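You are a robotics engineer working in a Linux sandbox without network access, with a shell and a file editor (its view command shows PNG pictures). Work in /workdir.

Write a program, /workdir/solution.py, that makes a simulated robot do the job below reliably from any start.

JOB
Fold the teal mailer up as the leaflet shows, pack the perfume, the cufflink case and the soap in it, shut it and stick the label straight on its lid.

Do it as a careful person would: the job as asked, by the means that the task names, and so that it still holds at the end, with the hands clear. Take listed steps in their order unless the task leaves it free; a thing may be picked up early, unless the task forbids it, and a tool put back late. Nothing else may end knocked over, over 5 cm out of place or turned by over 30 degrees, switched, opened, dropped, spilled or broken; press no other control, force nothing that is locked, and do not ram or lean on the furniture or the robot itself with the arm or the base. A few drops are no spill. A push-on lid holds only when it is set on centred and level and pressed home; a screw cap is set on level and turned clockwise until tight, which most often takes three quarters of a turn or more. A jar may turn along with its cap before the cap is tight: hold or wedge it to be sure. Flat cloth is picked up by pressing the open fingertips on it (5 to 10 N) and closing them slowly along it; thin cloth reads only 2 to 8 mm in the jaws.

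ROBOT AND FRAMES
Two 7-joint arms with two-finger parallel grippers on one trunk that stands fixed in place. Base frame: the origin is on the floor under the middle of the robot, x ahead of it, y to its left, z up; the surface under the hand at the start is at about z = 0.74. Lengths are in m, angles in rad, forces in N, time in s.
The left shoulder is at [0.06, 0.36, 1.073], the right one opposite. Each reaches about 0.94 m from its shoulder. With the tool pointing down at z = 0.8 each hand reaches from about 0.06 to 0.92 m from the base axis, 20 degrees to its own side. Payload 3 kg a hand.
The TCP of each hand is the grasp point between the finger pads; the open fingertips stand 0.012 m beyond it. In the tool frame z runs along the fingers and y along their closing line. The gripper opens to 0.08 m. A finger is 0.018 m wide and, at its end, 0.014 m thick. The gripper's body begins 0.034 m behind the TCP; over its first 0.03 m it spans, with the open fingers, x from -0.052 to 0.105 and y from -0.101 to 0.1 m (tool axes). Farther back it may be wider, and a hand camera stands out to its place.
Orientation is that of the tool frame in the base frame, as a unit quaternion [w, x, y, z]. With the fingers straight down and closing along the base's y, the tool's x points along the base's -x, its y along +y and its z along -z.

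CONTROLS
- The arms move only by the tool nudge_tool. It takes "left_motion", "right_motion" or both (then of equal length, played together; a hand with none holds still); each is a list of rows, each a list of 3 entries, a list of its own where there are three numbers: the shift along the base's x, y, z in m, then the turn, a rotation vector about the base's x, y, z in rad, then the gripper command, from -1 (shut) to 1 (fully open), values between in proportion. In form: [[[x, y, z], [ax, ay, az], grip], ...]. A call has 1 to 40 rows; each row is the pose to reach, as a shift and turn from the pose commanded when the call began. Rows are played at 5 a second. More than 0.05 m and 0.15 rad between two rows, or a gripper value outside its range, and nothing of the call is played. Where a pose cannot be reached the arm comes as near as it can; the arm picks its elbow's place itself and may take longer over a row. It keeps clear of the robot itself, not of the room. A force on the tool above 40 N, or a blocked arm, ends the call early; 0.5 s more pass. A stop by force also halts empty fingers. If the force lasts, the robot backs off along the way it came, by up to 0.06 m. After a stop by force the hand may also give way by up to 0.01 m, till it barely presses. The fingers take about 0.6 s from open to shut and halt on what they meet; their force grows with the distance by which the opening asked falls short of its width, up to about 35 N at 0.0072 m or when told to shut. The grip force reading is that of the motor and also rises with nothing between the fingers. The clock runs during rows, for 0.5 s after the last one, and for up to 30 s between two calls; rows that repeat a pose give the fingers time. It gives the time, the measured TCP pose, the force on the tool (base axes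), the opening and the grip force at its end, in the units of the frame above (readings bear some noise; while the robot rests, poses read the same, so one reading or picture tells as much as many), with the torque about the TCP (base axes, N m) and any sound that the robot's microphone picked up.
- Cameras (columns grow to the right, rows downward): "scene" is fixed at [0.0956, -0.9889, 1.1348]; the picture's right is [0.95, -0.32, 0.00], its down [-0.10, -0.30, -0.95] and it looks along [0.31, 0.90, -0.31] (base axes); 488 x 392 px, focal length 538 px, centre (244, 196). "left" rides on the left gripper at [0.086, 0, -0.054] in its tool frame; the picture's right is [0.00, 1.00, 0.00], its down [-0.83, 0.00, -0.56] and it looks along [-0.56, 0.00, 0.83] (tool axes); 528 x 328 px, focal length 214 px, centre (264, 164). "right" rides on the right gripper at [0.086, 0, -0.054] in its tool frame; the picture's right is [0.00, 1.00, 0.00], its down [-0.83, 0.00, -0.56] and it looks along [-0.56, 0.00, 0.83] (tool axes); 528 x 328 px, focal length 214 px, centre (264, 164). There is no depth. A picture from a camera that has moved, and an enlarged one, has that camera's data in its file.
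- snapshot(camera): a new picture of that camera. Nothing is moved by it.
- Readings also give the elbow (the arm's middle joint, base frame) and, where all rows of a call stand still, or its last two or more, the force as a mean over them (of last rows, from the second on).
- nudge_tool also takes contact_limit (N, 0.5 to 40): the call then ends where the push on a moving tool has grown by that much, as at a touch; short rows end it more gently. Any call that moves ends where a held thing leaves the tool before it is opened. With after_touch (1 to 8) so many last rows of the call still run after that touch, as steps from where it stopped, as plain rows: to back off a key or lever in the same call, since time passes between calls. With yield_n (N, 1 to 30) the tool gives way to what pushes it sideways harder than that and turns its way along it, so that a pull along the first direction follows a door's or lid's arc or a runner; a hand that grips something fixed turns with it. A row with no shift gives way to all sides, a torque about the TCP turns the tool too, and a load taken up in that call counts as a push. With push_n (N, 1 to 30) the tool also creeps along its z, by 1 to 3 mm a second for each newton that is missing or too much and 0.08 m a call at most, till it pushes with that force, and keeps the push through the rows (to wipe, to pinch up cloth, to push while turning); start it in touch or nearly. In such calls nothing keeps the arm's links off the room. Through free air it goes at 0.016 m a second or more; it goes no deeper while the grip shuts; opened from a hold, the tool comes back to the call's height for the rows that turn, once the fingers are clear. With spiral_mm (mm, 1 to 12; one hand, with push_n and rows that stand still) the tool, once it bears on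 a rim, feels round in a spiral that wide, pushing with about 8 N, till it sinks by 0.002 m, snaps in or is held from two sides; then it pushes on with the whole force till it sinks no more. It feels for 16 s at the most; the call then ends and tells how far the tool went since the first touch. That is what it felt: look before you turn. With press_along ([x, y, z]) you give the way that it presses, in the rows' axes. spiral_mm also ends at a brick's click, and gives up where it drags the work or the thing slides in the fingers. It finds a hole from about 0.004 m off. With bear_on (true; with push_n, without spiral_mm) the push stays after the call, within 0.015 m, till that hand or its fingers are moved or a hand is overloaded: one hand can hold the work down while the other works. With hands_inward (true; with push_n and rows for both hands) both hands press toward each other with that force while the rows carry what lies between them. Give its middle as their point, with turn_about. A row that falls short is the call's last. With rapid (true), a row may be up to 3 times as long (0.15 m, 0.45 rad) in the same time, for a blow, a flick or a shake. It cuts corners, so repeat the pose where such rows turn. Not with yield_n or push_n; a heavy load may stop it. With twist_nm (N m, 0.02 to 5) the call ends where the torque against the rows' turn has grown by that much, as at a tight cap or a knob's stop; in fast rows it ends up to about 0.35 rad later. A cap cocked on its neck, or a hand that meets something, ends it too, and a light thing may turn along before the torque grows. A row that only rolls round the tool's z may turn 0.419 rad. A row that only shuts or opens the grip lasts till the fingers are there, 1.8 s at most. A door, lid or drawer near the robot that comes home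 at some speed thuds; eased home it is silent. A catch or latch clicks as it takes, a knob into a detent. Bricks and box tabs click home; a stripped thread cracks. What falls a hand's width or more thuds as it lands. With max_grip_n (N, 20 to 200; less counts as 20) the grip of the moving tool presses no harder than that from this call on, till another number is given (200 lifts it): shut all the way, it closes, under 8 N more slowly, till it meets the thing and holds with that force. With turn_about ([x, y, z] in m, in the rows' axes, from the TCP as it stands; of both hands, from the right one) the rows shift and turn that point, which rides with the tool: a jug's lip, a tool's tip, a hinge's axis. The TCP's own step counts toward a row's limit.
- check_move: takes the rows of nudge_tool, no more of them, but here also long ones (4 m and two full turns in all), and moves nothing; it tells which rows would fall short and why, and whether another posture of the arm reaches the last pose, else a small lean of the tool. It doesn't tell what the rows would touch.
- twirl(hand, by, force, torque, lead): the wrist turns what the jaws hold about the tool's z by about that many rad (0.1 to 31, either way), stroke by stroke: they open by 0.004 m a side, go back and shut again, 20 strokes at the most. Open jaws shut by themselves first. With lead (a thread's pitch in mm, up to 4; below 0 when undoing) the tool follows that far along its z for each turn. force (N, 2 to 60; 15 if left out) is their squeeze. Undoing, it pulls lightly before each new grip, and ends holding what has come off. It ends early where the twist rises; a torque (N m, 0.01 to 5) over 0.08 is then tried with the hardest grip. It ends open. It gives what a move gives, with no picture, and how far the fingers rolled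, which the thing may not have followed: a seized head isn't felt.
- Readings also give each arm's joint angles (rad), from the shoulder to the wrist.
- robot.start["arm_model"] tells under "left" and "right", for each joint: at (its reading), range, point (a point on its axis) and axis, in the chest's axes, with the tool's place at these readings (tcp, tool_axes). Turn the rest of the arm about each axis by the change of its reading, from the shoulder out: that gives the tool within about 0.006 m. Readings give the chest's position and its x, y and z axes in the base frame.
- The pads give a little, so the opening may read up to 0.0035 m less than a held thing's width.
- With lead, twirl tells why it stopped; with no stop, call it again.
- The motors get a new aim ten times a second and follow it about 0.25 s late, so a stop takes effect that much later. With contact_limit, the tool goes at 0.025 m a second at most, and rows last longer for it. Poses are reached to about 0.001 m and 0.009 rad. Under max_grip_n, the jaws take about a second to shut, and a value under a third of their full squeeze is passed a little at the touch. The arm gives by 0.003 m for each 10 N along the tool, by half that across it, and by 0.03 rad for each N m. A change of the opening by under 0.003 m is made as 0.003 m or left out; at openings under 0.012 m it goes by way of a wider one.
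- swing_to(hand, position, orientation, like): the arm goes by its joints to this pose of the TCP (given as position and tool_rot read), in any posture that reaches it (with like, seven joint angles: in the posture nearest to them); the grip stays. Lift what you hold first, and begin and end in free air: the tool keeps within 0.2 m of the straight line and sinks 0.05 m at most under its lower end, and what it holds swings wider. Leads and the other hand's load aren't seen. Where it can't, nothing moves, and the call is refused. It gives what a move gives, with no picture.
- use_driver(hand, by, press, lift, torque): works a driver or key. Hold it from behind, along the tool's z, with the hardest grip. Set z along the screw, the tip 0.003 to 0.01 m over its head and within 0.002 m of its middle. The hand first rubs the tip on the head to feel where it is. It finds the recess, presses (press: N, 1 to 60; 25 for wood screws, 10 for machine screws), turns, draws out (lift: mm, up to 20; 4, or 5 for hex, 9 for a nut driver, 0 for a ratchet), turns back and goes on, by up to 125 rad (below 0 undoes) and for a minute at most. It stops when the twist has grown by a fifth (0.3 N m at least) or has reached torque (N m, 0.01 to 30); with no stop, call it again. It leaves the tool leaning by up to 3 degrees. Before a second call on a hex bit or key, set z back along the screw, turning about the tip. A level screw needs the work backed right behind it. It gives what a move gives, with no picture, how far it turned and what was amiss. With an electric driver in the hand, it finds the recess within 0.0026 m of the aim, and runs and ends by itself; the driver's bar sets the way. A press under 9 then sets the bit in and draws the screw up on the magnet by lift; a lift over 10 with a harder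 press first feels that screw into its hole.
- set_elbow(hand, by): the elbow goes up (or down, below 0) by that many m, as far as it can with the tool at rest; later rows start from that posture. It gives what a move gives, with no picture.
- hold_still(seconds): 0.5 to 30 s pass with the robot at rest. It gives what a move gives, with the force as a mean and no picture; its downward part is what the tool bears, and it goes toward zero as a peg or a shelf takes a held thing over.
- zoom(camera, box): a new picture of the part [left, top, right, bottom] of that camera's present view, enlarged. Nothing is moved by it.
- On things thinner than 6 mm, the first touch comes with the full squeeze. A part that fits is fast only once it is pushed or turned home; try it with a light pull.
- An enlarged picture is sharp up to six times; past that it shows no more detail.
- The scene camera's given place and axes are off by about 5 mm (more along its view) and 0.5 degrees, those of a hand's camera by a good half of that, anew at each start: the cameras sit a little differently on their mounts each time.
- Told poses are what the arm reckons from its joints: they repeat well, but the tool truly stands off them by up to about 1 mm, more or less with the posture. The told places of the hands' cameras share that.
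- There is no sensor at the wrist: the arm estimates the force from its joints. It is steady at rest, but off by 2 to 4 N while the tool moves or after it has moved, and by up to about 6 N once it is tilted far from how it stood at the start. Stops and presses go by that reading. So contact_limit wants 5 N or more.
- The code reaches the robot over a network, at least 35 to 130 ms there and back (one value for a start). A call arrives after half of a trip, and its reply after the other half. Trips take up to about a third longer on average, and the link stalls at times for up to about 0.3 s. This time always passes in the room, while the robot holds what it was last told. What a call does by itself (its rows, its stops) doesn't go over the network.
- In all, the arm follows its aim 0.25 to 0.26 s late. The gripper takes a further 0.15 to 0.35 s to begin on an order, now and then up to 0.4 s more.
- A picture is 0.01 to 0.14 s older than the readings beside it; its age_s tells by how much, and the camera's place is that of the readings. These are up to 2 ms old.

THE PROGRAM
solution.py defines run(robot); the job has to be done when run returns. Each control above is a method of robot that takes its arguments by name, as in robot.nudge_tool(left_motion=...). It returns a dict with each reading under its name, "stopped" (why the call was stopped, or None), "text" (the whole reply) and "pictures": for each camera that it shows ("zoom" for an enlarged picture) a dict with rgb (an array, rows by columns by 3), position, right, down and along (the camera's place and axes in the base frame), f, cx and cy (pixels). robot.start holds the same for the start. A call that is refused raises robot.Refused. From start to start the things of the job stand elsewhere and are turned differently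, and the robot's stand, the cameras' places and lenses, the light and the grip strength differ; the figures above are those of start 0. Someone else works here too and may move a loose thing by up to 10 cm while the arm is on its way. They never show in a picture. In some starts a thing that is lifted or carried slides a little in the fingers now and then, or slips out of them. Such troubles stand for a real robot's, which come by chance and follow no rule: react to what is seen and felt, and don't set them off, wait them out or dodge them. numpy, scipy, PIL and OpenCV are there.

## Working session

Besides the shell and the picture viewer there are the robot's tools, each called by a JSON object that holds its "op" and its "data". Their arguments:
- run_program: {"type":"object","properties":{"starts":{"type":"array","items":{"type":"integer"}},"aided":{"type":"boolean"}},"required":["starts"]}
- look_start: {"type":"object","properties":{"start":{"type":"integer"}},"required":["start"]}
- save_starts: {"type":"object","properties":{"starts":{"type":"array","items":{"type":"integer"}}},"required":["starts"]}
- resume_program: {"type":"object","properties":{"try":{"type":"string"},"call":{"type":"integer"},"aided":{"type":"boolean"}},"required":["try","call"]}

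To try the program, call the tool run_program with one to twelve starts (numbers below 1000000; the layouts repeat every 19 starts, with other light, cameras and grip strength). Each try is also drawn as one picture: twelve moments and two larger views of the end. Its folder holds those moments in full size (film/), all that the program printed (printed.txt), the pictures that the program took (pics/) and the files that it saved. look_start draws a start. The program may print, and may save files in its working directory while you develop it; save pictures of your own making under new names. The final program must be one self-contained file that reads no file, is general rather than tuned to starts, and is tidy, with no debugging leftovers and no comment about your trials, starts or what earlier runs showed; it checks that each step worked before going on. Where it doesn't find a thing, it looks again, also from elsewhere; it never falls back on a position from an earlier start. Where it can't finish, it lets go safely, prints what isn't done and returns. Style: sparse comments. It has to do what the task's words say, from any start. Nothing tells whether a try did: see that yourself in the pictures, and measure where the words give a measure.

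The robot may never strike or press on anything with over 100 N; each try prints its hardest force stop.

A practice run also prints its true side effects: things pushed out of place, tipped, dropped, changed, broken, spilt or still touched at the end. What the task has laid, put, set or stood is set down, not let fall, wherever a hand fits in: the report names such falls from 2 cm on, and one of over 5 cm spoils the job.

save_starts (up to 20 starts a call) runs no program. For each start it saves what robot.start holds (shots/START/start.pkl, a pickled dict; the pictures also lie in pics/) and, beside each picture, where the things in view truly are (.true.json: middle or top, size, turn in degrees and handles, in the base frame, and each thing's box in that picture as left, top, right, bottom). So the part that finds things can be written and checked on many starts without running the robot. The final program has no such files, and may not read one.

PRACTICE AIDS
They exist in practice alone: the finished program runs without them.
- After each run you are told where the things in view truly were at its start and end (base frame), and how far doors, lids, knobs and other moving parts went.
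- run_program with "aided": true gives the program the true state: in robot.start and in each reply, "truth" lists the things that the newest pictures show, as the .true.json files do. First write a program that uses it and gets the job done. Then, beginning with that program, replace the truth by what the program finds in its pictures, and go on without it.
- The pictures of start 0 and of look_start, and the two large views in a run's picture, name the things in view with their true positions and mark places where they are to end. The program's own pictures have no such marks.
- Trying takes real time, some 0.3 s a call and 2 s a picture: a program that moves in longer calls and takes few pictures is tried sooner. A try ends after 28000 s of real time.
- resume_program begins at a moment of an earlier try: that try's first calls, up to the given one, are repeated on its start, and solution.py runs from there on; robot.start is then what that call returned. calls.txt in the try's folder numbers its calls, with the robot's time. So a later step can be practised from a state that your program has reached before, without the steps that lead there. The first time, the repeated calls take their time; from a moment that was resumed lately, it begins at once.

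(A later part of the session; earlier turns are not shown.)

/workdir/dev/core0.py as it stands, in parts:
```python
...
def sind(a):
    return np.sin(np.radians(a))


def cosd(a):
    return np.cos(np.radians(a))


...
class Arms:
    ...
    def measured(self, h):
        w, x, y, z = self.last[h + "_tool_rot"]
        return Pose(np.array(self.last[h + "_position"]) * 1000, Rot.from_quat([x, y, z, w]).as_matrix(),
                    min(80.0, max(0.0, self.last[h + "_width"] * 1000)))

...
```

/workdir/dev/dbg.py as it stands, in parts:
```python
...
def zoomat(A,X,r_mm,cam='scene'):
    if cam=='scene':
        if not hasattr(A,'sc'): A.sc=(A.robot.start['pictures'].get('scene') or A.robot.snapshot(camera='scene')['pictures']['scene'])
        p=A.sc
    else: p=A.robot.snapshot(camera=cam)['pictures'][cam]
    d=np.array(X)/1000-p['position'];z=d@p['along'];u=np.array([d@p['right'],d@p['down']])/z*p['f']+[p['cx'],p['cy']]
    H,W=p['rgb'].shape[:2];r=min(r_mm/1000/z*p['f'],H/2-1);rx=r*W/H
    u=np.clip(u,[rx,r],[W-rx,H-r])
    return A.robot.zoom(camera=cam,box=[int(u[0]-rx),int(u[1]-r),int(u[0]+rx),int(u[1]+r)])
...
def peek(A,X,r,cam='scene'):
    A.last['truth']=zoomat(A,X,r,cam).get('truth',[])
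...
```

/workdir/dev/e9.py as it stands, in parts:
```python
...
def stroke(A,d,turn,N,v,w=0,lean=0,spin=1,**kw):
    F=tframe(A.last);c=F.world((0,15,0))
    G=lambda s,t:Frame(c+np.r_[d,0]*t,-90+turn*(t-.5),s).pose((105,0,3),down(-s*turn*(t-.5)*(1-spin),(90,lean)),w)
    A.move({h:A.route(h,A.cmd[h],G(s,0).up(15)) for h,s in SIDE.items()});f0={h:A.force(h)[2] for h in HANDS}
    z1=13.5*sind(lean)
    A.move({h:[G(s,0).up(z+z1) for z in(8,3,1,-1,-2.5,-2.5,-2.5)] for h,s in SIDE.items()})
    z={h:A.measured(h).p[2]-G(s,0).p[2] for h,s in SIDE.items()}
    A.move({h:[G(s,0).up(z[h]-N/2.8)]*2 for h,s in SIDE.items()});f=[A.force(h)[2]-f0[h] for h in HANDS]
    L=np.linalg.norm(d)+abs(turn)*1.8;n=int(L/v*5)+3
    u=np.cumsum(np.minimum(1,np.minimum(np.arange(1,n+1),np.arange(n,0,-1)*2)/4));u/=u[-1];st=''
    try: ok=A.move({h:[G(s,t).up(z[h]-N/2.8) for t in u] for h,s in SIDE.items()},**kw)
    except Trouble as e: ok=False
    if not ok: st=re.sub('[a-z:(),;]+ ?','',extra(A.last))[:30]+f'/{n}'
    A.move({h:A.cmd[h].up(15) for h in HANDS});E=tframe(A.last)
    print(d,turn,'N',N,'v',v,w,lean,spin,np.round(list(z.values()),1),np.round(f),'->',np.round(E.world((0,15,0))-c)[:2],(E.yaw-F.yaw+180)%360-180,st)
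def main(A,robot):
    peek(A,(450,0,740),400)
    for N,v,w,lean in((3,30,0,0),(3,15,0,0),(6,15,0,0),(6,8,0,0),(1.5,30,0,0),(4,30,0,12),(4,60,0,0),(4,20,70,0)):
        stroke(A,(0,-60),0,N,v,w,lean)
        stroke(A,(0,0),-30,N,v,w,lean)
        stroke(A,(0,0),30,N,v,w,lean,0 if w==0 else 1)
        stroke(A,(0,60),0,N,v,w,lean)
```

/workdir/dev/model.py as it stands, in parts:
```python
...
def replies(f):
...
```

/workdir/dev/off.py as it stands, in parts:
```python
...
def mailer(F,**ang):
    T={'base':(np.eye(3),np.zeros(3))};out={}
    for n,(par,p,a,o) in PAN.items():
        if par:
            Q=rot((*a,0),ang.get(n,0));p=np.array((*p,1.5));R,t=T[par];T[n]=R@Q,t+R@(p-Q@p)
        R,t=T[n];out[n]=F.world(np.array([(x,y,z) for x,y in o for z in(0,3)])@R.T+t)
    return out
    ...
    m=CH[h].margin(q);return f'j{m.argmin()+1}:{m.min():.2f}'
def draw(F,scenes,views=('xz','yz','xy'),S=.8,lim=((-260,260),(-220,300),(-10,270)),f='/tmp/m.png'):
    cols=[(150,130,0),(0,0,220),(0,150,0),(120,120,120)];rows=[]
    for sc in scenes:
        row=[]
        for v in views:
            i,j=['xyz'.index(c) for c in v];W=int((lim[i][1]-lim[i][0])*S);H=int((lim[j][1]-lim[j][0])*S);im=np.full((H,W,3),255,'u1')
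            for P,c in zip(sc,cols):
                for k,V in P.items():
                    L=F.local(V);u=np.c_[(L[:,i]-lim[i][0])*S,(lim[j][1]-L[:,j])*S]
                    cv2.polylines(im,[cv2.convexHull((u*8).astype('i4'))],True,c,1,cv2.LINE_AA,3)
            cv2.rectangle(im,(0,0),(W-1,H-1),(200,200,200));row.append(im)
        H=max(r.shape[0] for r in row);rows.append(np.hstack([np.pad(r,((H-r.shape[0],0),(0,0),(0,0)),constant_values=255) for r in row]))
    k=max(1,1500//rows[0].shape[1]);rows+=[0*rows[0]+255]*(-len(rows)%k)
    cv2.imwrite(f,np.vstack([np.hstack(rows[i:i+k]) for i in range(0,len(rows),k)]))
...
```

```bash
cd /workdir; python3 - <<'E'
s=open('dev/e9.py').read()
s=s.replace("(90,lean))","lean)").replace("z1=13.5*sind(lean)","z1=(13.5*abs(sind(lean[0]))+5.3*abs(cosd(lean[0])))*sind(lean[1])")
s=s[:s.index('def main')]+'''def main(A,robot):
    peek(A,(450,0,740),400)
    stroke(A,(0,-110),0,4,30,0,(90,12))
    for N,v,lean in((4,30,(90,12)),(7,45,(90,12)),(4,30,(0,12)),(4,30,(55,14)),(7,45,(55,14)),(2,30,(55,14))):
        stroke(A,(0,0),-60,N,v,0,lean,0)
        stroke(A,(50,20),0,N,v,0,lean)
        stroke(A,(-50,-20),0,N,v,0,lean)
        stroke(A,(0,0),60,N,v,0,lean,0)
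'''
open('dev/e9.py','w').write(s)
E
./mk dev/e9.py
```

```text
(no output)
```

{"op": "resume_program", "data": {"try": "063_start8", "call": 21, "aided": true}}

```text
start 8: the program ran to its end; ended at 233 s after 127 calls; force stops 3, the hardest at 48 N; side effects: none; picture: runs/065_start8/film.png
truly, at the start (base frame, m): teal mailer middle [0.363, -0.012, 0.741], turned -117.0 degrees; perfume middle [0.469, 0.31, 0.751], turned 180.0 degrees; teal mailer inside top [0.367, -0.014, 0.743], turned -117.0 degrees; cufflink case middle [0.588, 0.132, 0.75], turned -137.0 degrees; soap middle [0.365, 0.348, 0.749], turned 104.0 degrees; label middle [0.562, -0.42, 0.815], turned -88.0 degrees; teal mailer tuck flap middle [0.597, -0.13, 0.741], turned to -0.0 degrees (shut 90.0, open 0.0); teal mailer right lid wing middle [0.476, -0.184, 0.741], turned to 0.0 degrees (shut 90.0, open 0.0); teal mailer lid middle [0.521, -0.092, 0.741], turned to -0.0 degrees (shut 90.0, open 0.0); leaflet middle [0.76, 0.195, 0.873], turned -98.0 degrees; teal mailer left inner wall middle [0.448, 0.156, 0.741], turned to 0.0 degrees (shut 90.0, open 0.0); teal mailer back wall middle [0.443, -0.053, 0.741], turned to -0.0 degrees (shut 90.0, open 0.0); teal mailer right back ear middle [0.391, -0.153, 0.741], turned to 0.0 degrees (shut 90.0, open 0.0); teal mailer left lid wing middle [0.568, -0.001, 0.741], turned to 0.0 degrees (shut 90.0, open 0.0); teal mailer left wall top middle [0.433, 0.126, 0.741], turned to 0.0 degrees (shut 90.0, open 0.0); label feeder middle [0.603, -0.419, 0.777], turned -88.0 degrees
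truly, at the end (base frame, m): teal mailer middle [0.489, -0.096, 0.742], turned 177.0 degrees; perfume middle [0.469, 0.31, 0.751], turned 180.0 degrees; teal mailer inside top [0.489, -0.1, 0.743], turned 177.0 degrees; cufflink case middle [0.588, 0.132, 0.75], turned -137.0 degrees; soap middle [0.365, 0.348, 0.749], turned 104.0 degrees; label middle [0.562, -0.42, 0.815], turned -88.0 degrees; teal mailer right front ear middle [0.381, -0.002, 0.742], turned to 1.0 degrees (shut 90.0, open 0.0); teal mailer back wall middle [0.484, -0.186, 0.742], turned to -0.0 degrees (shut 90.0, open 0.0); teal mailer left back ear middle [0.598, -0.19, 0.742], turned to 0.1 degrees (shut 90.0, open 0.0); teal mailer front wall middle [0.494, -0.007, 0.742], turned to 0.0 degrees (shut 90.0, open 0.0); teal mailer lid middle [0.48, -0.273, 0.742], turned to 0.0 degrees (shut 90.0, open 0.0); teal mailer right outer wall middle [0.368, -0.09, 0.742], turned to 0.0 degrees (shut 90.0, open 0.0); teal mailer left lid wing middle [0.582, -0.28, 0.742], turned to 0.1 degrees (shut 90.0, open 0.0); teal mailer right wall top middle [0.334, -0.088, 0.742], turned to 0.0 degrees (shut 90.0, open 0.0); teal mailer left outer wall middle [0.611, -0.103, 0.742], turned to 0.0 degrees (shut 90.0, open 0.0); teal mailer right inner wall middle [0.301, -0.086, 0.742], turned to -0.0 degrees (shut 90.0, open 0.0)
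truly, parts that move: teal mailer tuck flap turns from 90 (shut) to 0 (open) degrees: -0 at the start, -0 to 0.1 on the way, 0 at the end; teal mailer right lid wing turns from 90 (shut) to 0 (open) degrees: 0 at the start, 0 to 0.2 on the way, 0.2 at the end; teal mailer lid turns from 90 (shut) to 0 (open) degrees: -0 at the start, -0 to 0.1 on the way, 0 at the end; teal mailer left inner wall turns from 90 (shut) to 0 (open) degrees: 0 at the start, 0 to 0 on the way, 0 at the end; teal mailer back wall turns from 90 (shut) to 0 (open) degrees: -0 at the start, -0 to -0 on the way, -0 at the end; teal mailer right back ear turns from 90 (shut) to 0 (open) degrees: 0 at the start, 0 to 0.2 on the way, 0.2 at the end; teal mailer left lid wing turns from 90 (shut) to 0 (open) degrees: 0 at the start, 0 to 0.1 on the way, 0.1 at the end; teal mailer left wall top turns from 90 (shut) to 0 (open) degrees: 0 at the start, 0 to 0.1 on the way, 0 at the end
resync right [ 0.9 -1.4 -0.1]
(0, -110) 0 N 4 v 30 0 (90, 12) 1 [2.4 2.4] [5. 5.] -> [   0. -105.] 2.0 
(0, 0) -60 N 4 v 30 0 (90, 12) 0 [2.3 1.9] [6. 7.] -> [-6. 14.] -43.0 
resync right [-1.   0.  -1.1]
(50, 20) 0 N 4 v 30 0 (90, 12) 1 [2.6 2.1] [4. 8.] -> [42. 17.] -1.0 
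(-50, -20) 0 N 4 v 30 0 (90, 12) 1 [2.5 2.5] [4. 4.] -> [-44. -19.] 1.0 
(0, 0) 60 N 4 v 30 0 (90, 12) 0 [3. 2.] [6. 5.] -> [14. -9.] 41.0 
(0, 0) -60 N 7 v 45 0 (90, 12) 0 [2.4 2.5] [8. 5.] -> [10.  8.] -42.0 
(50, 20) 0 N 7 v 45 0 (90, 12) 1 [2.4 2.4] [5. 7.] -> [40. 16.] -2.0 
(-50, -20) 0 N 7 v 45 0 (90, 12) 1 [2.6 2.2] [5. 7.] -> [-45. -19.] 1.0 
(0, 0) 60 N 7 v 45 0 (90, 12) 0 [2.7 2.1] [6. 6.] -> [13. -9.] 42.0 
(0, 0) -60 N 4 v 30 0 (0, 12) 0 [1.8 1.5] [7. 5.] -> [ 7. -0.] -16.0 14 40 N /21
resync right [-0.1 -0.5 -1.4]
(50, 20) 0 N 4 v 30 0 (0, 12) 1 [2.  1.5] [5. 7.] -> [10.  4.] -1.0 6 46 N /11
resync right [1. 1. 1.]
(-50, -20) 0 N 4 v 30 0 (0, 12) 1 [2.  1.6] [4. 4.] -> [-31. -14.] 4.0 
resync left [-1.  -0.7  0.6]
(0, 0) 60 N 4 v 30 0 (0, 12) 0 [1.9 1.6] [ 9. 10.] -> [-6. -0.] 18.0 12 48 N /21
resync left [ 1.   0.5 -0.8]
(0, 0) -60 N 4 v 30 0 (55, 14) 0 [2.6 2.6] [7. 6.] -> [12. 10.] -48.0 
resync right [ 0.4  0.7 -1.2]
(50, 20) 0 N 4 v 30 0 (55, 14) 1 [3.2 2.5] [5. 7.] -> [45. 20.] 0.0 
resync left [-0.7 -1.1 -0.4]
(-50, -20) 0 N 4 v 30 0 (55, 14) 1 [2.9 2.8] [6. 5.] -> [-44. -20.] 0.0 
resync right [-0.6 -1.   0.8]
(0, 0) 60 N 4 v 30 0 (55, 14) 0 [3.5 2.2] [4. 7.] -> [14.  0.] 18.0 
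resync left [0.9 1.1 0.1]
(0, 0) -60 N 7 v 45 0 (55, 14) 0 [2.9 2.4] [ 6. 10.] -> [ 4. 10.] -43.0 
(50, 20) 0 N 7 v 45 0 (55, 14) 1 [2.9 2.8] [8. 9.] -> [45. 19.] 0.0 
(-50, -20) 0 N 7 v 45 0 (55, 14) 1 [2.9 2.9] [5. 8.] -> [-45. -20.] 1.0 
(0, 0) 60 N 7 v 45 0 (55, 14) 0 [3.2 2.2] [ 7. 11.] -> [44.  1.] 10.0 
(0, 0) -60 N 2 v 30 0 (55, 14) 0 [2.6 2.7] [3. 6.] -> [9. 7.] -41.0 
(50, 20) 0 N 2 v 30 0 (55, 14) 1 [3.2 2.7] [4. 5.] -> [45. 19.] 1.0 
resync right [-1.1  0.5 -1.4]
(-50, -20) 0 N 2 v 30 0 (55, 14) 1 [3.1 2.6] [5. 6.] -> [-44. -19.] -1.0 
resync right [ 1.  -0.6  0.9]
(0, 0) 60 N 2 v 30 0 (55, 14) 0 [3.2 2.3] [3. 5.] -> [23. -3.] 33.0
```

```bash
cd /workdir; cat > dev/data.py <<'E'
import pickle,glob,numpy as np,cv2
def shots(run,tag=None):
    out=[]
    for f in sorted(glob.glob(f'/workdir/runs/{run}/shot*.pkl')):
        t,c,r=pickle.load(open(f,'rb'))
        if tag is None or t==tag or (isinstance(tag,tuple) and t in tag): out.append((t,c,r))
    return out
def runs(pat): return sorted(p.split('/')[-1] for p in glob.glob('/workdir/runs/'+pat))
def truth(*rs):
    return {t['name'].replace('teal mailer ',''):t for r in rs for t in r.get('truth',[])}
def tile(ims,cols,f='/tmp/m.png',s=1):
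    ims=[np.dstack([i]*3) if i.ndim==2 else i for i in ims];H=max(i.shape[0] for i in ims);W=max(i.shape[1] for i in ims)
    ims=[np.pad(np.clip(i,0,255).astype('u1'),((0,H-i.shape[0]),(0,W-i.shape[1]),(0,0))) for i in ims];ims+=[0*ims[0]]*(-len(ims)%cols)
    o=np.vstack([np.hstack(ims[i:i+cols]) for i in range(0,len(ims),cols)])
    cv2.imwrite(f,cv2.resize(o,None,fx=s,fy=s,interpolation=cv2.INTER_AREA)[...,::-1])
E
./py - <<'E'
from data import *
tile([r['pictures'][c]['rgb'] for n in runs('063*') for t,c,r in shots(n,'v1')],4,s=.8)
tile([r['pictures'][c]['rgb'] for t,c,r in shots('063_start0')[2:]]+[r['pictures'][c]['rgb'] for t,c,r in shots('063_start12')[6:10]],4,'/tmp/m2.png',.75)
E
```

```text
(no output)
```

View /tmp/m.png

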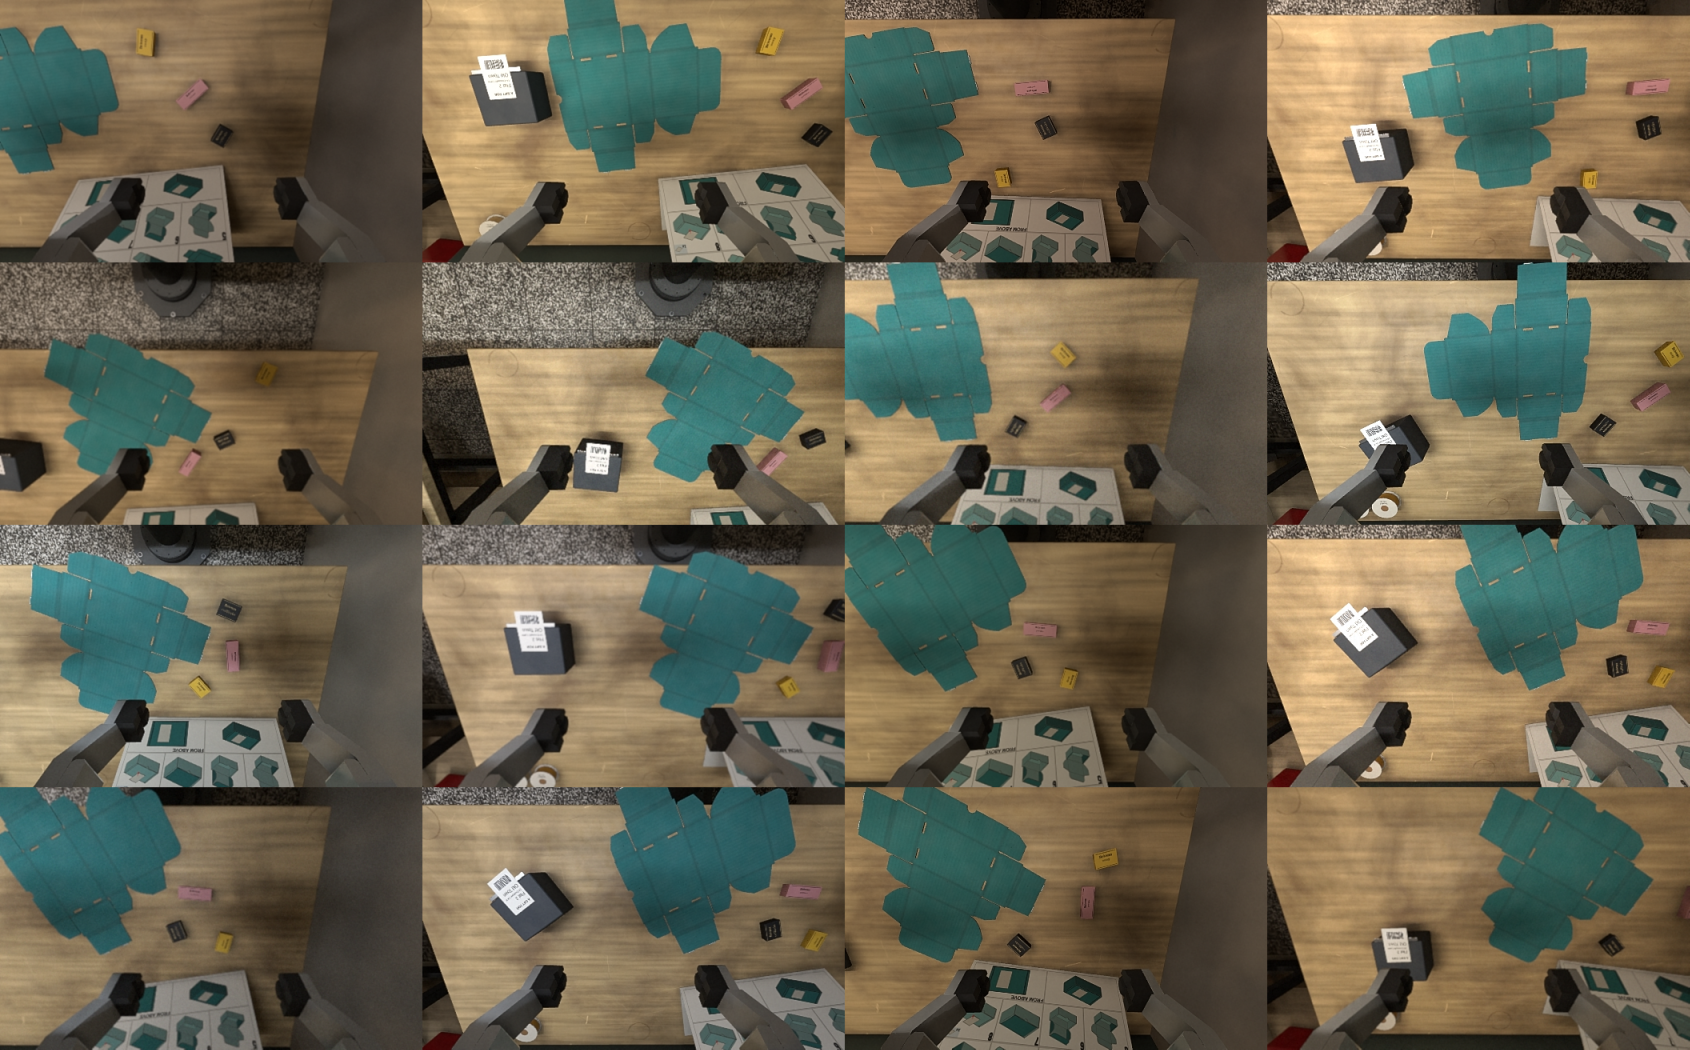

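View /tmp/m2.png

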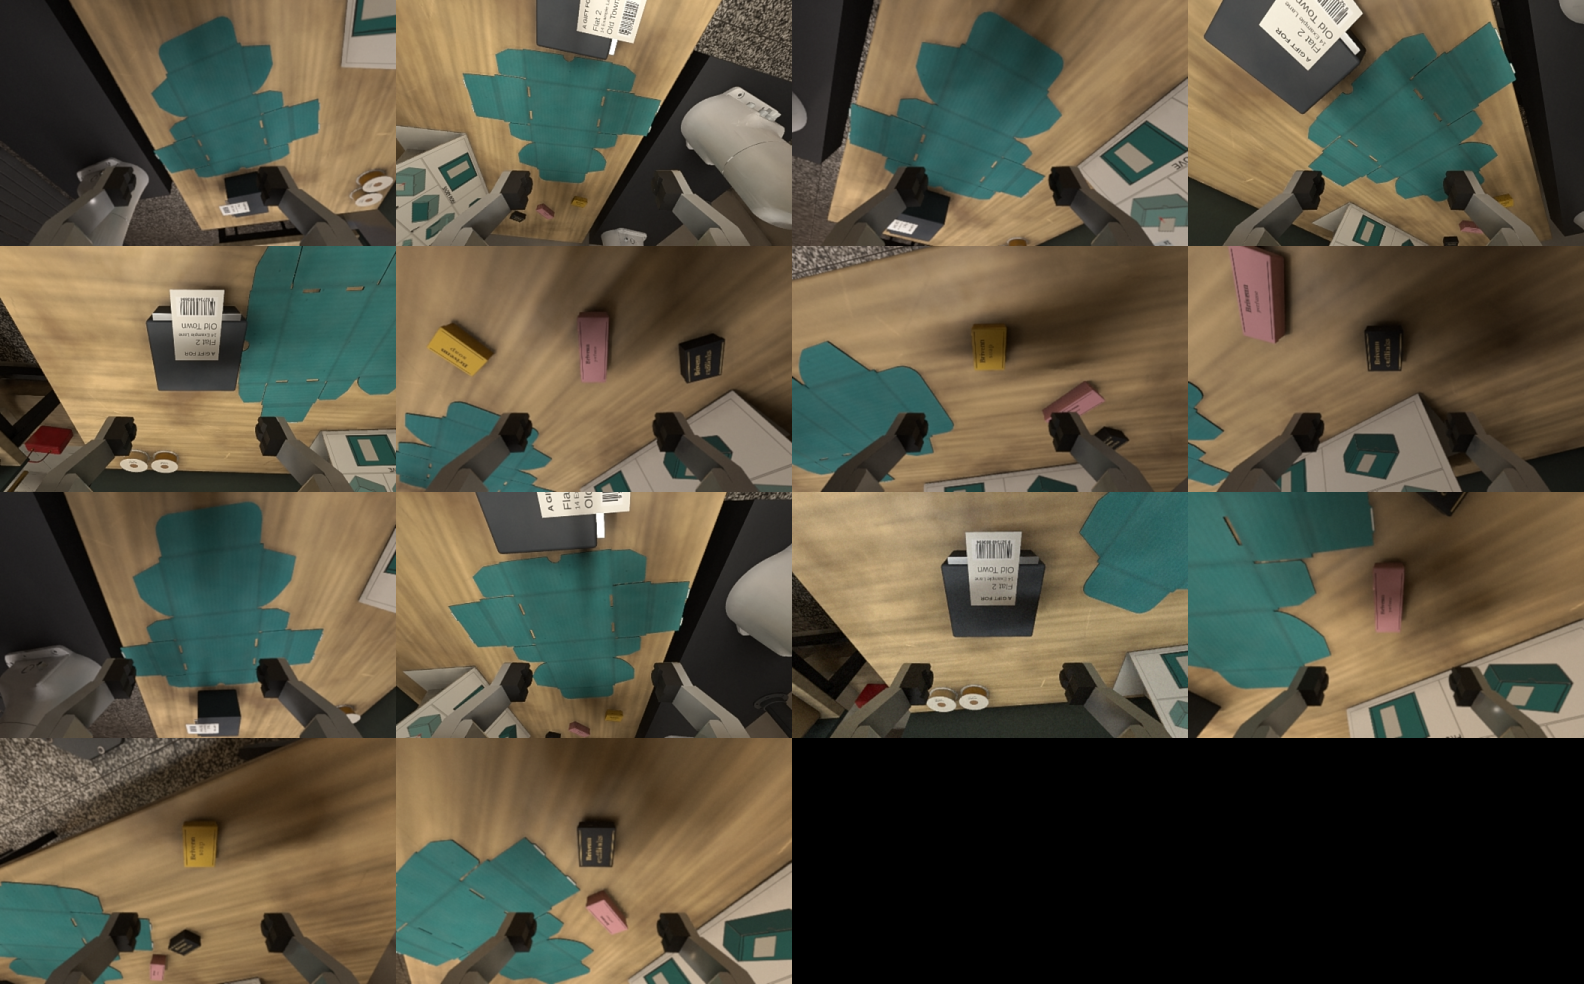

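```bash
cd /workdir; mkdir -p src; cat > src/b_shapes.py <<'E'


def mirrored(half):
    return half + [(-x, y) for x, y in half[::-1]]


def rectangle(a, b):
    return mirrored([(a / 2, -b / 2), (a / 2, b / 2)])


def blank_panels():
    """name: (parent, hinge point, hinge axis, outline) of the flat blank; x runs right, y toward the lid."""
    panels = {"base": (None, (0, 0), (1, 0), rectangle(181.4, 118)),
              "front": ("base", (0, -59), (-1, 0), mirrored([(87.5, -119.5), (87.5, -59)])),
              "back": ("base", (0, 59), (1, 0), mirrored([(87.5, 59), (87.5, 120)])),
              "lid": ("back", (0, 120), (1, 0), mirrored([(79.5, 120), (79.5, 234.5)])),
              "tuck": ("lid", (0, 234.5), (1, 0), mirrored([(75, 234.5), (75, 270), (69, 283), (55, 288.5)]))}
    ear = [(87.5, 62), (142, 62), (142, 102), (118, 117), (87.5, 117)]
    for s, n in ((1, "right "), (-1, "left ")):
        for name, parent, hinge, outline in (
                ("front ear", "front", 87.5, [(x, -y) for x, y in ear[::-1]]),
                ("back ear", "back", 87.5, ear),
                ("outer", "base", 90.7, [(90.7, -60), (152, -60), (152, 60), (90.7, 60)]),
                ("top", n + "outer", 152, [(152, -56), (158.5, -56), (158.5, 56), (152, 56)]),
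                ("inner", n + "top", 158.5, [(158.5, -56), (217.5, -53), (217.5, 53), (158.5, 56)]),
                ("wing", "lid", 79.5, [(79.5, 122), (100, 125), (118, 138), (131, 170), (131, 209), (79.5, 227)])):
            panels[n + name] = (parent, (s * hinge, 0), (0, -s), [(s * x, y) for x, y in outline[::s]])
    return panels


def border(outline, gap):
    """Points along an anticlockwise outline, and the outward direction at each."""
    points, outward = [], []
    for a, b in zip(np.array(outline, float), np.roll(outline, -1, 0)):
        length = np.linalg.norm(b - a)
        n = max(1, int(length / gap))
        points += [(*(a + (b - a) * (i + 0.5) / n), 0) for i in range(n)]
        outward += [((b - a)[1] / length, (a - b)[0] / length, 0)] * n
    return np.array(points), np.array(outward)


class Block:
    """An upright box; its state is x, y and yaw."""

    def __init__(self, name, tint, size, foot=0.0):
        self.name, self.tint, self.size, self.foot = name, tint, size, foot
        self.points, self.outward = border(rectangle(*size[:2]), 4)
        self.state = None

    def frame(self):
        return place(self.state)

    def rim(self, state):
        F, P = place(state), np.vstack([self.points + (0, 0, self.foot + z) for z in (0, self.size[2])])
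        return F.world(P), np.vstack([self.outward] * 2) @ F.R.T

    def shown(self, state, picture):
        P, out = self.rim(state)
        facing = ((picture.position - P) * out).sum(1) > 0
        return facing == (np.arange(len(P)) < len(self.points))


class Mailer:
    """The hinged blank; its state is x, y, yaw and the angle of every panel."""

    name, tint = "mailer", "teal"

    def __init__(self):
        self.panels = blank_panels()
        self.index = {n: 3 + i for i, n in enumerate(self.panels)}
        self.borders = [border(p[3], 6) for p in self.panels.values()]
        self.sides = [border(p[3], 1000) for p in self.panels.values()]
        self.owner = np.tile(np.repeat(np.arange(len(self.panels)), [len(b[0]) for b in self.borders]), 2)
        self.state = np.zeros(3 + len(self.panels))
        beyond = np.vstack([P + 0.5 * out for P, out in self.borders])
        self.cut = np.tile(~np.any([self.within(i, beyond) for i in range(len(self.panels))], 0), 2)

    def __getitem__(self, name):
        return self.state[self.index[name]]

    def __setitem__(self, name, angle):
        self.state[self.index[name]] = angle

    def frame(self, side=1):
        return place(self.state, side)

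    def within(self, i, P):
        middle, out = self.sides[i]
        return (P @ out.T < (middle * out).sum(1)).all(1)

    def placements(self, state):
        F = place(state)
        T = {None: (F.R, F.o)}
        turns = Rot.from_rotvec([(*p[2], 0) for p in self.panels.values()] * np.radians(state[3:, None])).as_matrix()
        for (name, (parent, hinge, _, _)), Q in zip(self.panels.items(), turns):
            (R, t), p = T[parent], np.array((*hinge, CARD / 2))
            T[name] = R @ Q, t + R @ (p - Q @ p)
        return list(T.values())[1:]

    def rim(self, state):
        T = self.placements(state)
        P = [(P + (0, 0, z)) @ R.T + t for z in (0, CARD) for (P, _), (R, t) in zip(self.borders, T)]
        return np.vstack(P), np.vstack([out @ R.T for (_, out), (R, _) in zip(self.borders, T)] * 2)

    def corners(self, state):
        return [np.array([(x, y, CARD / 2) for x, y in p[3]]) @ R.T + t
                for p, (R, t) in zip(self.panels.values(), self.placements(state))]

    def first_hit(self, T, eye, P):
        """How far behind each point the line of sight first meets card."""
        first = np.full(len(P), np.inf)
        for i, (R, t) in enumerate(T):
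            e, d = (eye - t) @ R, (P - eye) @ R
            s = (CARD * (e[2] > 0) - e[2]) / (d[:, 2] + 1e-9)
            first = np.where((s > 0) & self.within(i, e + d * s[:, None]), np.minimum(first, s), first)
        return (first - 1) * np.linalg.norm(P - eye, axis=1)

    def shown(self, state, picture):
        """The rim points where teal ends: against the room, or at a brown cut edge."""
        T, (P, out) = self.placements(state), self.rim(state)
        normal = np.array([R[:, 2] for R, _ in T])[self.owner] * np.repeat((-1, 1), len(P) // 2)[:, None]
        sight = unit(picture.position - P)
        along = np.cross(out, normal)
        aside = unit(np.cross(along, sight))
        aside *= np.sign((aside * out).sum(1))[:, None]
        brown = self.cut & ((sight * out).sum(1) > 0.55)
        alone = np.isinf(self.first_hit(T, picture.position, P + 5 * aside))
        return ((sight * normal).sum(1) > 0.1) & (self.first_hit(T, picture.position, P) > -3) & (brown | alone)
E
cat > src/c_see.py <<'E'


class Camera:
    def __init__(self):
        self.mount, self.wood = np.zeros(6), None


class Picture:
    """A hand camera's picture, its colours balanced on the table's wood."""

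    def __init__(self, raw, camera, hulls):
        self.camera, self.f, self.centre = camera, raw["f"], np.array([raw["cx"], raw["cy"]]) - 0.5
        self.told = np.array(raw["position"]) * 1000, np.array([raw["right"], raw["down"], raw["along"]]).T
        rgb = cv2.GaussianBlur(raw["rgb"].astype(np.float32), (0, 0), 0.7) + 1
        if camera.wood is None:
            hue, saturation, _ = cv2.split(cv2.cvtColor(rgb / 256, cv2.COLOR_RGB2HSV))
            camera.wood = np.median(rgb[(hue > 10) & (hue < 70) & (saturation > 0.2)], axis=0)
        self.rgb, self.tints = rgb / camera.wood, {}
        hidden = np.ones(rgb.shape[:2], np.uint8)
        hidden[1:-1, 1:-1] = 0
        for P in hulls:
            P = P[(P - self.position) @ self.axes[:, 2] > 5]
            if len(P) > 2:
                cv2.fillConvexPoly(hidden, cv2.convexHull(self.project(P).astype(np.int32)), 1)
        self.clear = 1 - cv2.dilate(hidden, np.ones((9, 9), np.uint8)).astype(np.float32)

    @property
    def position(self):
        return self.told[0] + self.told[1] @ self.camera.mount[:3]

    @property
    def axes(self):
        return self.told[1] @ Rot.from_rotvec(np.radians(self.camera.mount[3:])).as_matrix()

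    def project(self, P):
        c = (P - self.position) @ self.axes
        return c[..., :2] / np.maximum(c[..., 2:], 1) * self.f + self.centre

    def tint(self, name):
        """A map that is near 1 on the named colour and near 0 on wood."""
        if name not in self.tints:
            R, G, B = cv2.split(self.rgb)
            bright = (R + G + B) / 3
            near = cv2.GaussianBlur(bright, (0, 0), 3) + 0.03
            if name == "black":
                bright = cv2.morphologyEx(bright, cv2.MORPH_OPEN, np.ones((7, 7), np.uint8))
                around = cv2.blur(cv2.morphologyEx(bright, cv2.MORPH_CLOSE, np.ones((75, 75), np.uint8)), (15, 15))
                value = 1.6 * (1 - bright / around)
            elif name == "white":
                value = cv2.morphologyEx(B, cv2.MORPH_CLOSE, np.ones((7, 7), np.uint8))
                value = 1.2 * value / (cv2.GaussianBlur(value, (0, 0), 25) + 0.03) - 1
            elif name == "wood":
                value = 1.5 - np.hypot(R - G, B - G) / (0.17 * bright + 0.005)
            elif name == "paper":
                value = 1.5 - np.hypot(1.5 * (R - 0.87 * G), B - 1.42 * G) / (0.22 * bright + 0.005)
            else:
                value = {"teal": (G + B) / 2 - R, "pink": 2.4 * (R - G) + (B - G), "yellow": 0.6 * (R + G) - 1.2 * B}[name] / near
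            self.tints[name] = value
        return self.tints[name]

    def edges(self, thing, state, reach):
        """Looks across the thing's outline for the step in its colour: point numbers, pixels, normals, offsets, steps."""
        P, out = thing.rim(state)
        i = np.flatnonzero(thing.shown(state, self) & (sample(self.clear, self.project(P)) > 0.99))
        u = self.project(P[i])
        along = self.project(P[i] + thing.tangents(state)[i]) - u
        normal = unit(along[:, ::-1] * (1, -1))
        normal *= np.sign(((self.project(P[i] + out[i]) - u) * normal).sum(1))[:, None]
        offsets = np.arange(-reach - 1.5, reach + 1.6, 0.5)
        line = u[:, None] + normal[:, None] * offsets[:, None]
        profile = sample(self.tint(thing.tint), line)
        step = (profile[:, :-6] - profile[:, 6:]) * sample(self.clear, line)[:, 3:-3]
        best = step.max(1, initial=0)
        peak = offsets[3:-3][(step * (1 - 0.3 * np.abs(offsets[3:-3]) / reach)).argmax(1)]
        weight = np.maximum(step - 0.65 * best[:, None], 1e-9) * (np.abs(offsets[3:-3] - peak[:, None]) < 2.1)
        return i, u, normal, weight @ offsets[3:-3] / weight.sum(1), best


def sample(image, u):
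    return ndimage.map_coordinates(image, [u[..., 1], u[..., 0]], order=1)


def misfit(thing, state, pictures, edges):
    P = thing.rim(state)[0]
    return np.concatenate([(((p.project(P[i]) - u) * normal).sum(1) - offset)[step > 0.25]
                           for p, (i, u, normal, offset, step) in zip(pictures, edges)])


def fit(thing, state, pictures, free=(0, 1, 2), reaches=(10, 5, 2.5)):
    """Fits the free numbers of the state to the pictures; also gives the share of the outline that was found."""
    state, free = np.array(state, float), list(free)
    guess = state[free]
    for reach in reaches:
        edges = [p.edges(thing, state, reach) for p in pictures]

        def errors(v):
            state[free] = guess + v
            return np.r_[misfit(thing, state, pictures, edges), 0.01 * v]

        left = errors(least_squares(errors, state[free] - guess, loss="cauchy", f_scale=reach / 5, max_nfev=12).x)
    expected = sum(len(e[0]) for e in edges)
    return state, (np.abs(left[:-len(free)]) < 1.5).sum() / max(expected, 20)


def calibrate(mailer, pictures):
    """Finds how the cameras sit on their mounts from several views of the flat blank."""
    cameras = list({id(p.camera): p.camera for p in pictures}.values())
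    v, start = np.zeros(3 + 6 * len(cameras)), mailer.state[:3].copy()
    for reach in (10, 5, 2.5):
        edges = [p.edges(mailer, mailer.state, reach) for p in pictures]

        def errors(v):
            mailer.state[:3] = start + v[:3]
            for camera, mount in zip(cameras, v[3:].reshape(-1, 6)):
                camera.mount = mount.copy()
            return np.r_[misfit(mailer, mailer.state, pictures, edges), (v[3:].reshape(-1, 2, 3) / [[10], [1]]).ravel()]

        v = least_squares(errors, v, loss="cauchy", f_scale=reach / 4, max_nfev=15).x
        left = errors(v)
    return (np.abs(left) < 1.5).sum() / max(sum(len(e[0]) for e in edges), 20)


def grid(z):
    x, y = np.meshgrid(GRID_X, GRID_Y, indexing="ij")
    return np.stack([x, y, np.full(x.shape, TABLE + z)], -1)


def overhead(pictures, tint, z):
    """The plane z from above: 1 where it has the tint, -1 where not, 0 where unseen."""
    total, seen = 0, 1e-6
    for p in pictures:
        u = p.project(grid(z))
        clear = sample(p.clear, u)
        total, seen = total + clear * np.clip(4 * sample(p.tint(tint), u) - 2.2, -1, 1), seen + clear
    return (total / seen).astype(np.float32)


def search(view, patches, yaws, allowed=True):
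    """Where a pattern of (outline, value) patches fits the overhead view best: x, y, yaw and the match, 1 at most."""
    half = int(max(np.linalg.norm(o, axis=1).max() for o, _ in patches) / CELL) + 2
    view, best = np.pad(view, half), (0, 0, 0, -1)
    for yaw in yaws:
        pattern = np.zeros((2 * half + 1, 2 * half + 1), np.float32)
        for outline, value in patches:
            corners = (np.array(outline) @ rot("z", yaw)[:2, :2].T / CELL + half)[:, ::-1]
            cv2.fillPoly(pattern, [np.round(corners * 16).astype(np.int32)], value, shift=4)
        match = np.where(allowed, cv2.matchTemplate(view, pattern, cv2.TM_CCORR) / np.abs(pattern).sum(), -1)
        i, j = np.unravel_index(match.argmax(), match.shape)
        if match[i, j] > best[3]:
            best = GRID_X[i], GRID_Y[j], yaw, match[i, j]
    return np.array(best[:3], float), best[3]


def ringed(outlines, width):
    ring = width * np.array([(cosd(a), sind(a)) for a in range(0, 360, 45)])
    hulls = [cv2.convexHull((np.array(o)[:, None] + ring).reshape(-1, 2).astype(np.float32))[:, 0] for o in outlines]
    return [(h, -1) for h in hulls] + [(o, 1) for o in outlines]
E
cat > src/a_head.py <<'E'
import re

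import cv2
import numpy as np
from scipy import ndimage
from scipy.optimize import least_squares
from scipy.spatial.transform import Rotation as Rot

# Lengths are in mm and angles in degrees.
HANDS = ("left", "right")
SIDE = {"left": -1, "right": 1}
TABLE, CARD, TIP = 740.0, 3.0, 12.4
CELL = 4.0
GRID_X, GRID_Y = np.arange(40, 1040, CELL), np.arange(-760, 660, CELL)


class Trouble(Exception):
    pass


def sind(a):
    return np.sin(np.radians(a))


def cosd(a):
    return np.cos(np.radians(a))


def wrap(a, period=360):
    return (a + period / 2) % period - period / 2


def unit(v):
    return v / (np.linalg.norm(v, axis=-1, keepdims=True) + 1e-12)


def rot(axis, deg):
    a = np.array({"x": (1, 0, 0), "y": (0, 1, 0), "z": (0, 0, 1)}[axis] if isinstance(axis, str) else axis, float)
    return Rot.from_rotvec(unit(a) * np.radians(deg)).as_matrix()


def down(cam, lean=0, toward=0):
    """Fingers down with the camera toward the azimuth cam; the wrist leans toward another azimuth."""
    return rot((-sind(toward), cosd(toward), 0), lean) @ rot("z", cam) @ np.diag([1.0, -1.0, -1.0])


class Pose:
    """TCP, tool axes and jaw opening."""

    def __init__(self, p, R, w=0.0):
        self.p, self.R, self.w = np.array(p, float), R, w

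    def shifted(self, d):
        return Pose(self.p + d, self.R, self.w)

    def up(self, dz):
        return self.shifted((0, 0, dz))

    def jaws(self, w):
        return Pose(self.p, self.R, w)

    def toward(self, o, t):
        v = Rot.from_matrix(o.R @ self.R.T).as_rotvec()
        return Pose(self.p + (o.p - self.p) * t, Rot.from_rotvec(v * t).as_matrix() @ self.R, self.w + (o.w - self.w) * t)

    def gap(self, o):
        return np.array([np.linalg.norm(o.p - self.p), Rot.from_matrix(o.R @ self.R.T).magnitude()])


class Frame:
    """A frame on the table; with side -1 its x is mirrored, so that either hand can work at +x."""

    def __init__(self, o, yaw, side=1):
        self.o, self.yaw, self.side = np.array(o, float), yaw, side
        self.R = rot("z", yaw) @ np.diag([side, 1.0, 1.0])

    def facing(self, side):
        return Frame(self.o, self.yaw, side)

    def world(self, p):
        return np.asarray(p, float) @ self.R.T + self.o

    def local(self, p):
        return (np.asarray(p, float) - self.o) @ self.R

    def pose(self, p, R, w=0.0, at=(0, 0, 0)):
        """The pose that puts the tool point `at` (from the fingertips' middle) on the local point p."""
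        p = np.asarray(p, float) - R @ (np.array(at, float) + (0, 0, TIP))
        return Pose(self.world(p), self.R @ R @ np.diag([1.0, self.side, 1.0]), w)


def place(state, side=1):
    return Frame((state[0], state[1], TABLE), state[2], side)


def hand_hulls(q):
    """Corner points of the convex parts of a hand and its wrist."""
    def box(xs, ys, zs):
        return [(x, y, z) for x in xs for y in ys for z in zs]

    def drum(r, zs):
        return [(r * cosd(a), r * sind(a), z) for a in range(0, 360, 45) for z in zs]

    h = q.w / 2
    parts = [box((-17, 17), (-92, 92), (-46.5,)) + box((-20, 20), (-101, 101), (-56,)) + box((-29, 29), (-96, 96), (-118, -150)),
             box((-52, -30), (-16, 16), (-58, -98)),
             [(x, y, z) for y in (-13, 13) for x, z in ((90, -61), (109, -83), (88, -97), (73, -75), (28, -110), (26, -99))],
             drum(48, (-125, -210)) + drum(58, (-260, -300))]
    for s in (-1, 1):
        parts += [box((-8.8, 8.8), (s * h, s * (h + 13.5)), (0, -18)),
                  box((-8.8, 8.8), (s * (h + 7), s * (h + 15)), (-18,)) + box((-10.5, 10.5), (s * (h + 10), s * (h + 24.5)), (-35, -47))]
    return [(np.array(P) + (0, 0, TIP)) @ q.R.T + q.p for P in parts]
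E
python3 - <<'E'
s=open('/workdir/src/b_shapes.py').read()
s=s.replace('''    def shown(self, state, picture):
        P, out = self.rim(state)
        facing''','''    def tangents(self, state):
        return np.cross(self.rim(state)[1], (0, 0, 1))

    def shown(self, state, picture):
        P, out = self.rim(state)
        facing''')
s=s.replace('''    def corners(self''','''    def tangents(self, state):
        return np.vstack([np.cross(out, (0, 0, 1)) @ R.T for (_, out), (R, _) in zip(self.borders, self.placements(state))] * 2)

    def corners(self''')
open('/workdir/src/b_shapes.py','w').write(s)
E
cat > dev/lib.py <<'E'
import glob as _g
for _f in sorted(_g.glob('/workdir/src/*.py')): exec(compile(open(_f).read(),_f,'exec'))
from data import *
np.set_printoptions(precision=1,suppress=True,linewidth=200)
def pose_of(r,h):
    w,x,y,z=r[h+'_tool_rot'];return Pose(np.array(r[h+'_position'])*1000,Rot.from_quat([x,y,z,w]).as_matrix(),r[h+'_width']*1000)
def pics(S,cams):
    return [Picture(r['pictures'][c],cams[c],[P for h in HANDS for P in hand_hulls(pose_of(r,h))]) for t,c,r in S]
def tstate(t): return np.array([t['centre'][0]*1000,t['centre'][1]*1000,t['yaw']])
def show(p,thing,state,s=2,reach=2.5,base=None):
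    im=cv2.resize(np.clip(p.rgb*p.camera.wood if base is None else np.dstack([base*160+60]*3),0,255).astype('u1'),None,fx=s,fy=s,interpolation=cv2.INTER_CUBIC)
    i,u,n,o,st=p.edges(thing,state,reach)
    for a,b,c in zip(u,o,st): cv2.circle(im,tuple(np.round(((a+.5)*s-.5)*8).astype(int).tolist()),10,(0,255,0) if c>.25 and abs(b)<1.5 else (255,0,0),-1,cv2.LINE_AA,3)
    return im
E
cat > /tmp/t1.py <<'E'
from lib import *
import time
ims=[];acc=0
for n in runs('063*'):
    cams={h:Camera() for h in HANDS};S=shots(n,('v1','v2','v3'));P=pics(S,cams);T=truth(*[r for _,_,r in S]);M=Mailer();t0=time.time()
    x,m=search(overhead(P[:2],'teal',3),ringed([p[3] for p in M.panels.values()],25),range(-180,180,4));t1=time.time()
    M.state[:3]=x;M.state,q0=fit(M,M.state,P[:2]);e0=M.state[:3]-tstate(T['teal mailer']);t2=time.time()
    q=calibrate(M,P);t3=time.time()
    print(n,round(m,2),round(q0,2),e0,round(q,2),M.state[:3]-tstate(T['teal mailer']),cams['left'].mount,cams['right'].mount,np.diff([t0,t1,t2,t3]))
    P4=pics(shots(n,'v4'),cams);print('   ',[fit(M,M.state,[p])[0][:3]-M.state[:3] for p in P4+P[:2]])
    F=M.frame();X,Y=np.meshgrid(np.arange(-10,230,.25),np.arange(300,-130,-.25))
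    for p in P[2:]+P4:
      for s in(1,-1):
        W=F.world(np.stack([s*X,Y,0*X+3],-1));u=p.project(W).astype('f4');w=cv2.remap(p.clear,u[...,0],u[...,1],cv2.INTER_LINEAR)/np.linalg.norm(W-p.position,axis=-1)**6
        acc=acc+np.dstack([cv2.remap(p.rgb*p.camera.wood,u[...,0],u[...,1],cv2.INTER_CUBIC),1+0*w])*w[...,None]
im=acc[...,:3]/acc[...,3:];np.save('/tmp/avg.npy',im)
E
./py /tmp/t1.py
```

```text
Traceback (most recent call last):
  File "/tmp/t1.py", line 5, in <module>
    cams={h:Camera() for h in HANDS};S=shots(n,('v1','v2','v3'));P=pics(S,cams);T=truth(*[r for _,_,r in S]);M=Mailer();t0=time.time()
                                                                   ~~~~^^^^^^^^
  File "/workdir/dev/lib.py", line 8, in pics
    return [Picture(r['pictures'][c],cams[c],[P for h in HANDS for P in hand_hulls(pose_of(r,h))]) for t,c,r in S]
                                                                                   ~~~~~~~^^^^^
  File "/workdir/dev/lib.py", line 6, in pose_of
    w,x,y,z=r[h+'_tool_rot'];return Pose(np.array(r[h+'_position'])*1000,Rot.from_quat([x,y,z,w]).as_matrix(),r[h+'_width']*1000)
            ~^^^^^^^^^^^^^^^
KeyError: 'left_tool_rot'
```

```bash
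cd /workdir; python3 - <<'E'
s=open('dev/data.py').read()
s=s.replace("        if tag is None","""        if 'left_tool_rot' not in r:
            from model import replies
            k=int(f[-7:-4]);r={**[x for x in replies(f'/workdir/runs/{run}/replies.txt') if x['n']<k and 'left_tool_rot' in x][-1],**r}
        if tag is None""")
open('dev/data.py','w').write(s)
E
./py /tmp/t1.py
```

```text
063_start0 0.71 0.89 [-0.  -2.3 -0.7] 0.82 [ 0.2 -0.5 -0.1] [ 1.7  1.   0.4  0.1 -0.3  0.2] [ 0.6 -1.9 -2.8 -0.3  0.2 -0.3] [0.3 0.1 0.3]
    [array([ 0.1, -0.1,  0.1]), array([0., 0., 0.]), array([0., 0., 0.]), array([ 0. ,  0.1, -0.1])]
063_start1 0.71 0.72 [-0.4  3.5  0.2] 0.9 [0.5 0.7 0.2] [ 1.8 -0.1 -3.5 -0.  -0.1  0. ] [-0.7 -0.3  6.  -0.1 -0.3  0.1] [0.3 0.1 0.3]
    [array([0., 0., 0.]), array([-0.3, -0.2,  0. ]), array([0.1, 0.4, 0.1]), array([ 0.4, -0.5,  0. ])]
063_start12 0.69 0.62 [-0.7  3.2  1.1] 0.89 [ 0.2 -0.6  0.1] [-1.8 -4.4 -0.4 -0.2 -0.  -0. ] [-4.8 -2.6  4.  -0.3 -0.1  0.4] [0.2 0.1 0.3]
    [array([-0.2,  0. ,  0.1]), array([ 0.2, -0.1, -0.1]), array([-0. , -0.9,  0. ]), array([-0.2,  0.1, -0.1])]
063_start14 0.76 0.85 [-0.2 -3.1  0.7] 0.82 [ 0.6 -0.2  0.6] [-0.8 -0.2  3.5 -0.1  0.1  0. ] [ 2.7 -0.4  0.1 -0.   0.1  0.2] [0.2 0.1 0.3]
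    [array([-0.2, -0.1, -0. ]), array([ 0.2, -0.2, -0. ]), array([-0.2, -0.5, -0.1]), array([ 0.1,  0.3, -0. ])]
063_start30 0.77 0.9 [-4.2  0.4 -0.2] 0.9 [ 0.3  0.1 -0.4] [-1.5  2.4  0.4 -0.2  0.1  0. ] [-2.6 -3.4  2.4 -0.7  0.3  0.4] [0.3 0.1 0.3]
    [array([ 0.3, -0.2,  0. ]), array([ 0.3,  0. , -0. ]), array([-0.2, -0.5,  0. ]), array([-0. ,  0.8, -0.2])]
063_start43 0.63 0.7 [-1.8  0.9 -0.4] 0.84 [-1.3 -1.2 -0.3] [-1.7 -1.6  0.6 -0.1 -0.  -0.1] [-0.3  3.6  4.1 -0.1  0.   0. ] [0.3 0.1 0.3]
    [array([0.3, 0.5, 0.1]), array([ 0.2, -0.3,  0.1]), array([ 0.1, -0.2,  0. ]), array([ 0. , -0.2,  0. ])]
063_start62 0.76 0.68 [-0.1 -2.1 -0.7] 0.83 [-0.7 -0.9 -0.3] [ 0.9 -3.5  2.5  0.  -0.2  0.1] [ 2.5  0.5 -0.7 -0.2 -0.1  0.2] [0.3 0.1 0.3]
    [array([0.1, 0.4, 0.1]), array([ 0.3, -0.3,  0. ]), array([ 0.1, -0.5,  0. ]), array([-0.5,  0.2, -0. ])]
063_start8 0.74 0.82 [-0.4 -2.9  0.3] 0.89 [-0.4 -0.7  0.1] [ 1.2 -0.9  0.2 -0.   0.1  0. ] [-1.8 -0.8  0.5 -0.2  0.2  0.1] [0.3 0.1 0.3]
    [array([ 0.2, -0.5, -0. ]), array([ 0.6, -0.3, -0. ]), array([ 0.1, -0.2, -0. ]), array([-0. ,  0.5, -0.1])]
```

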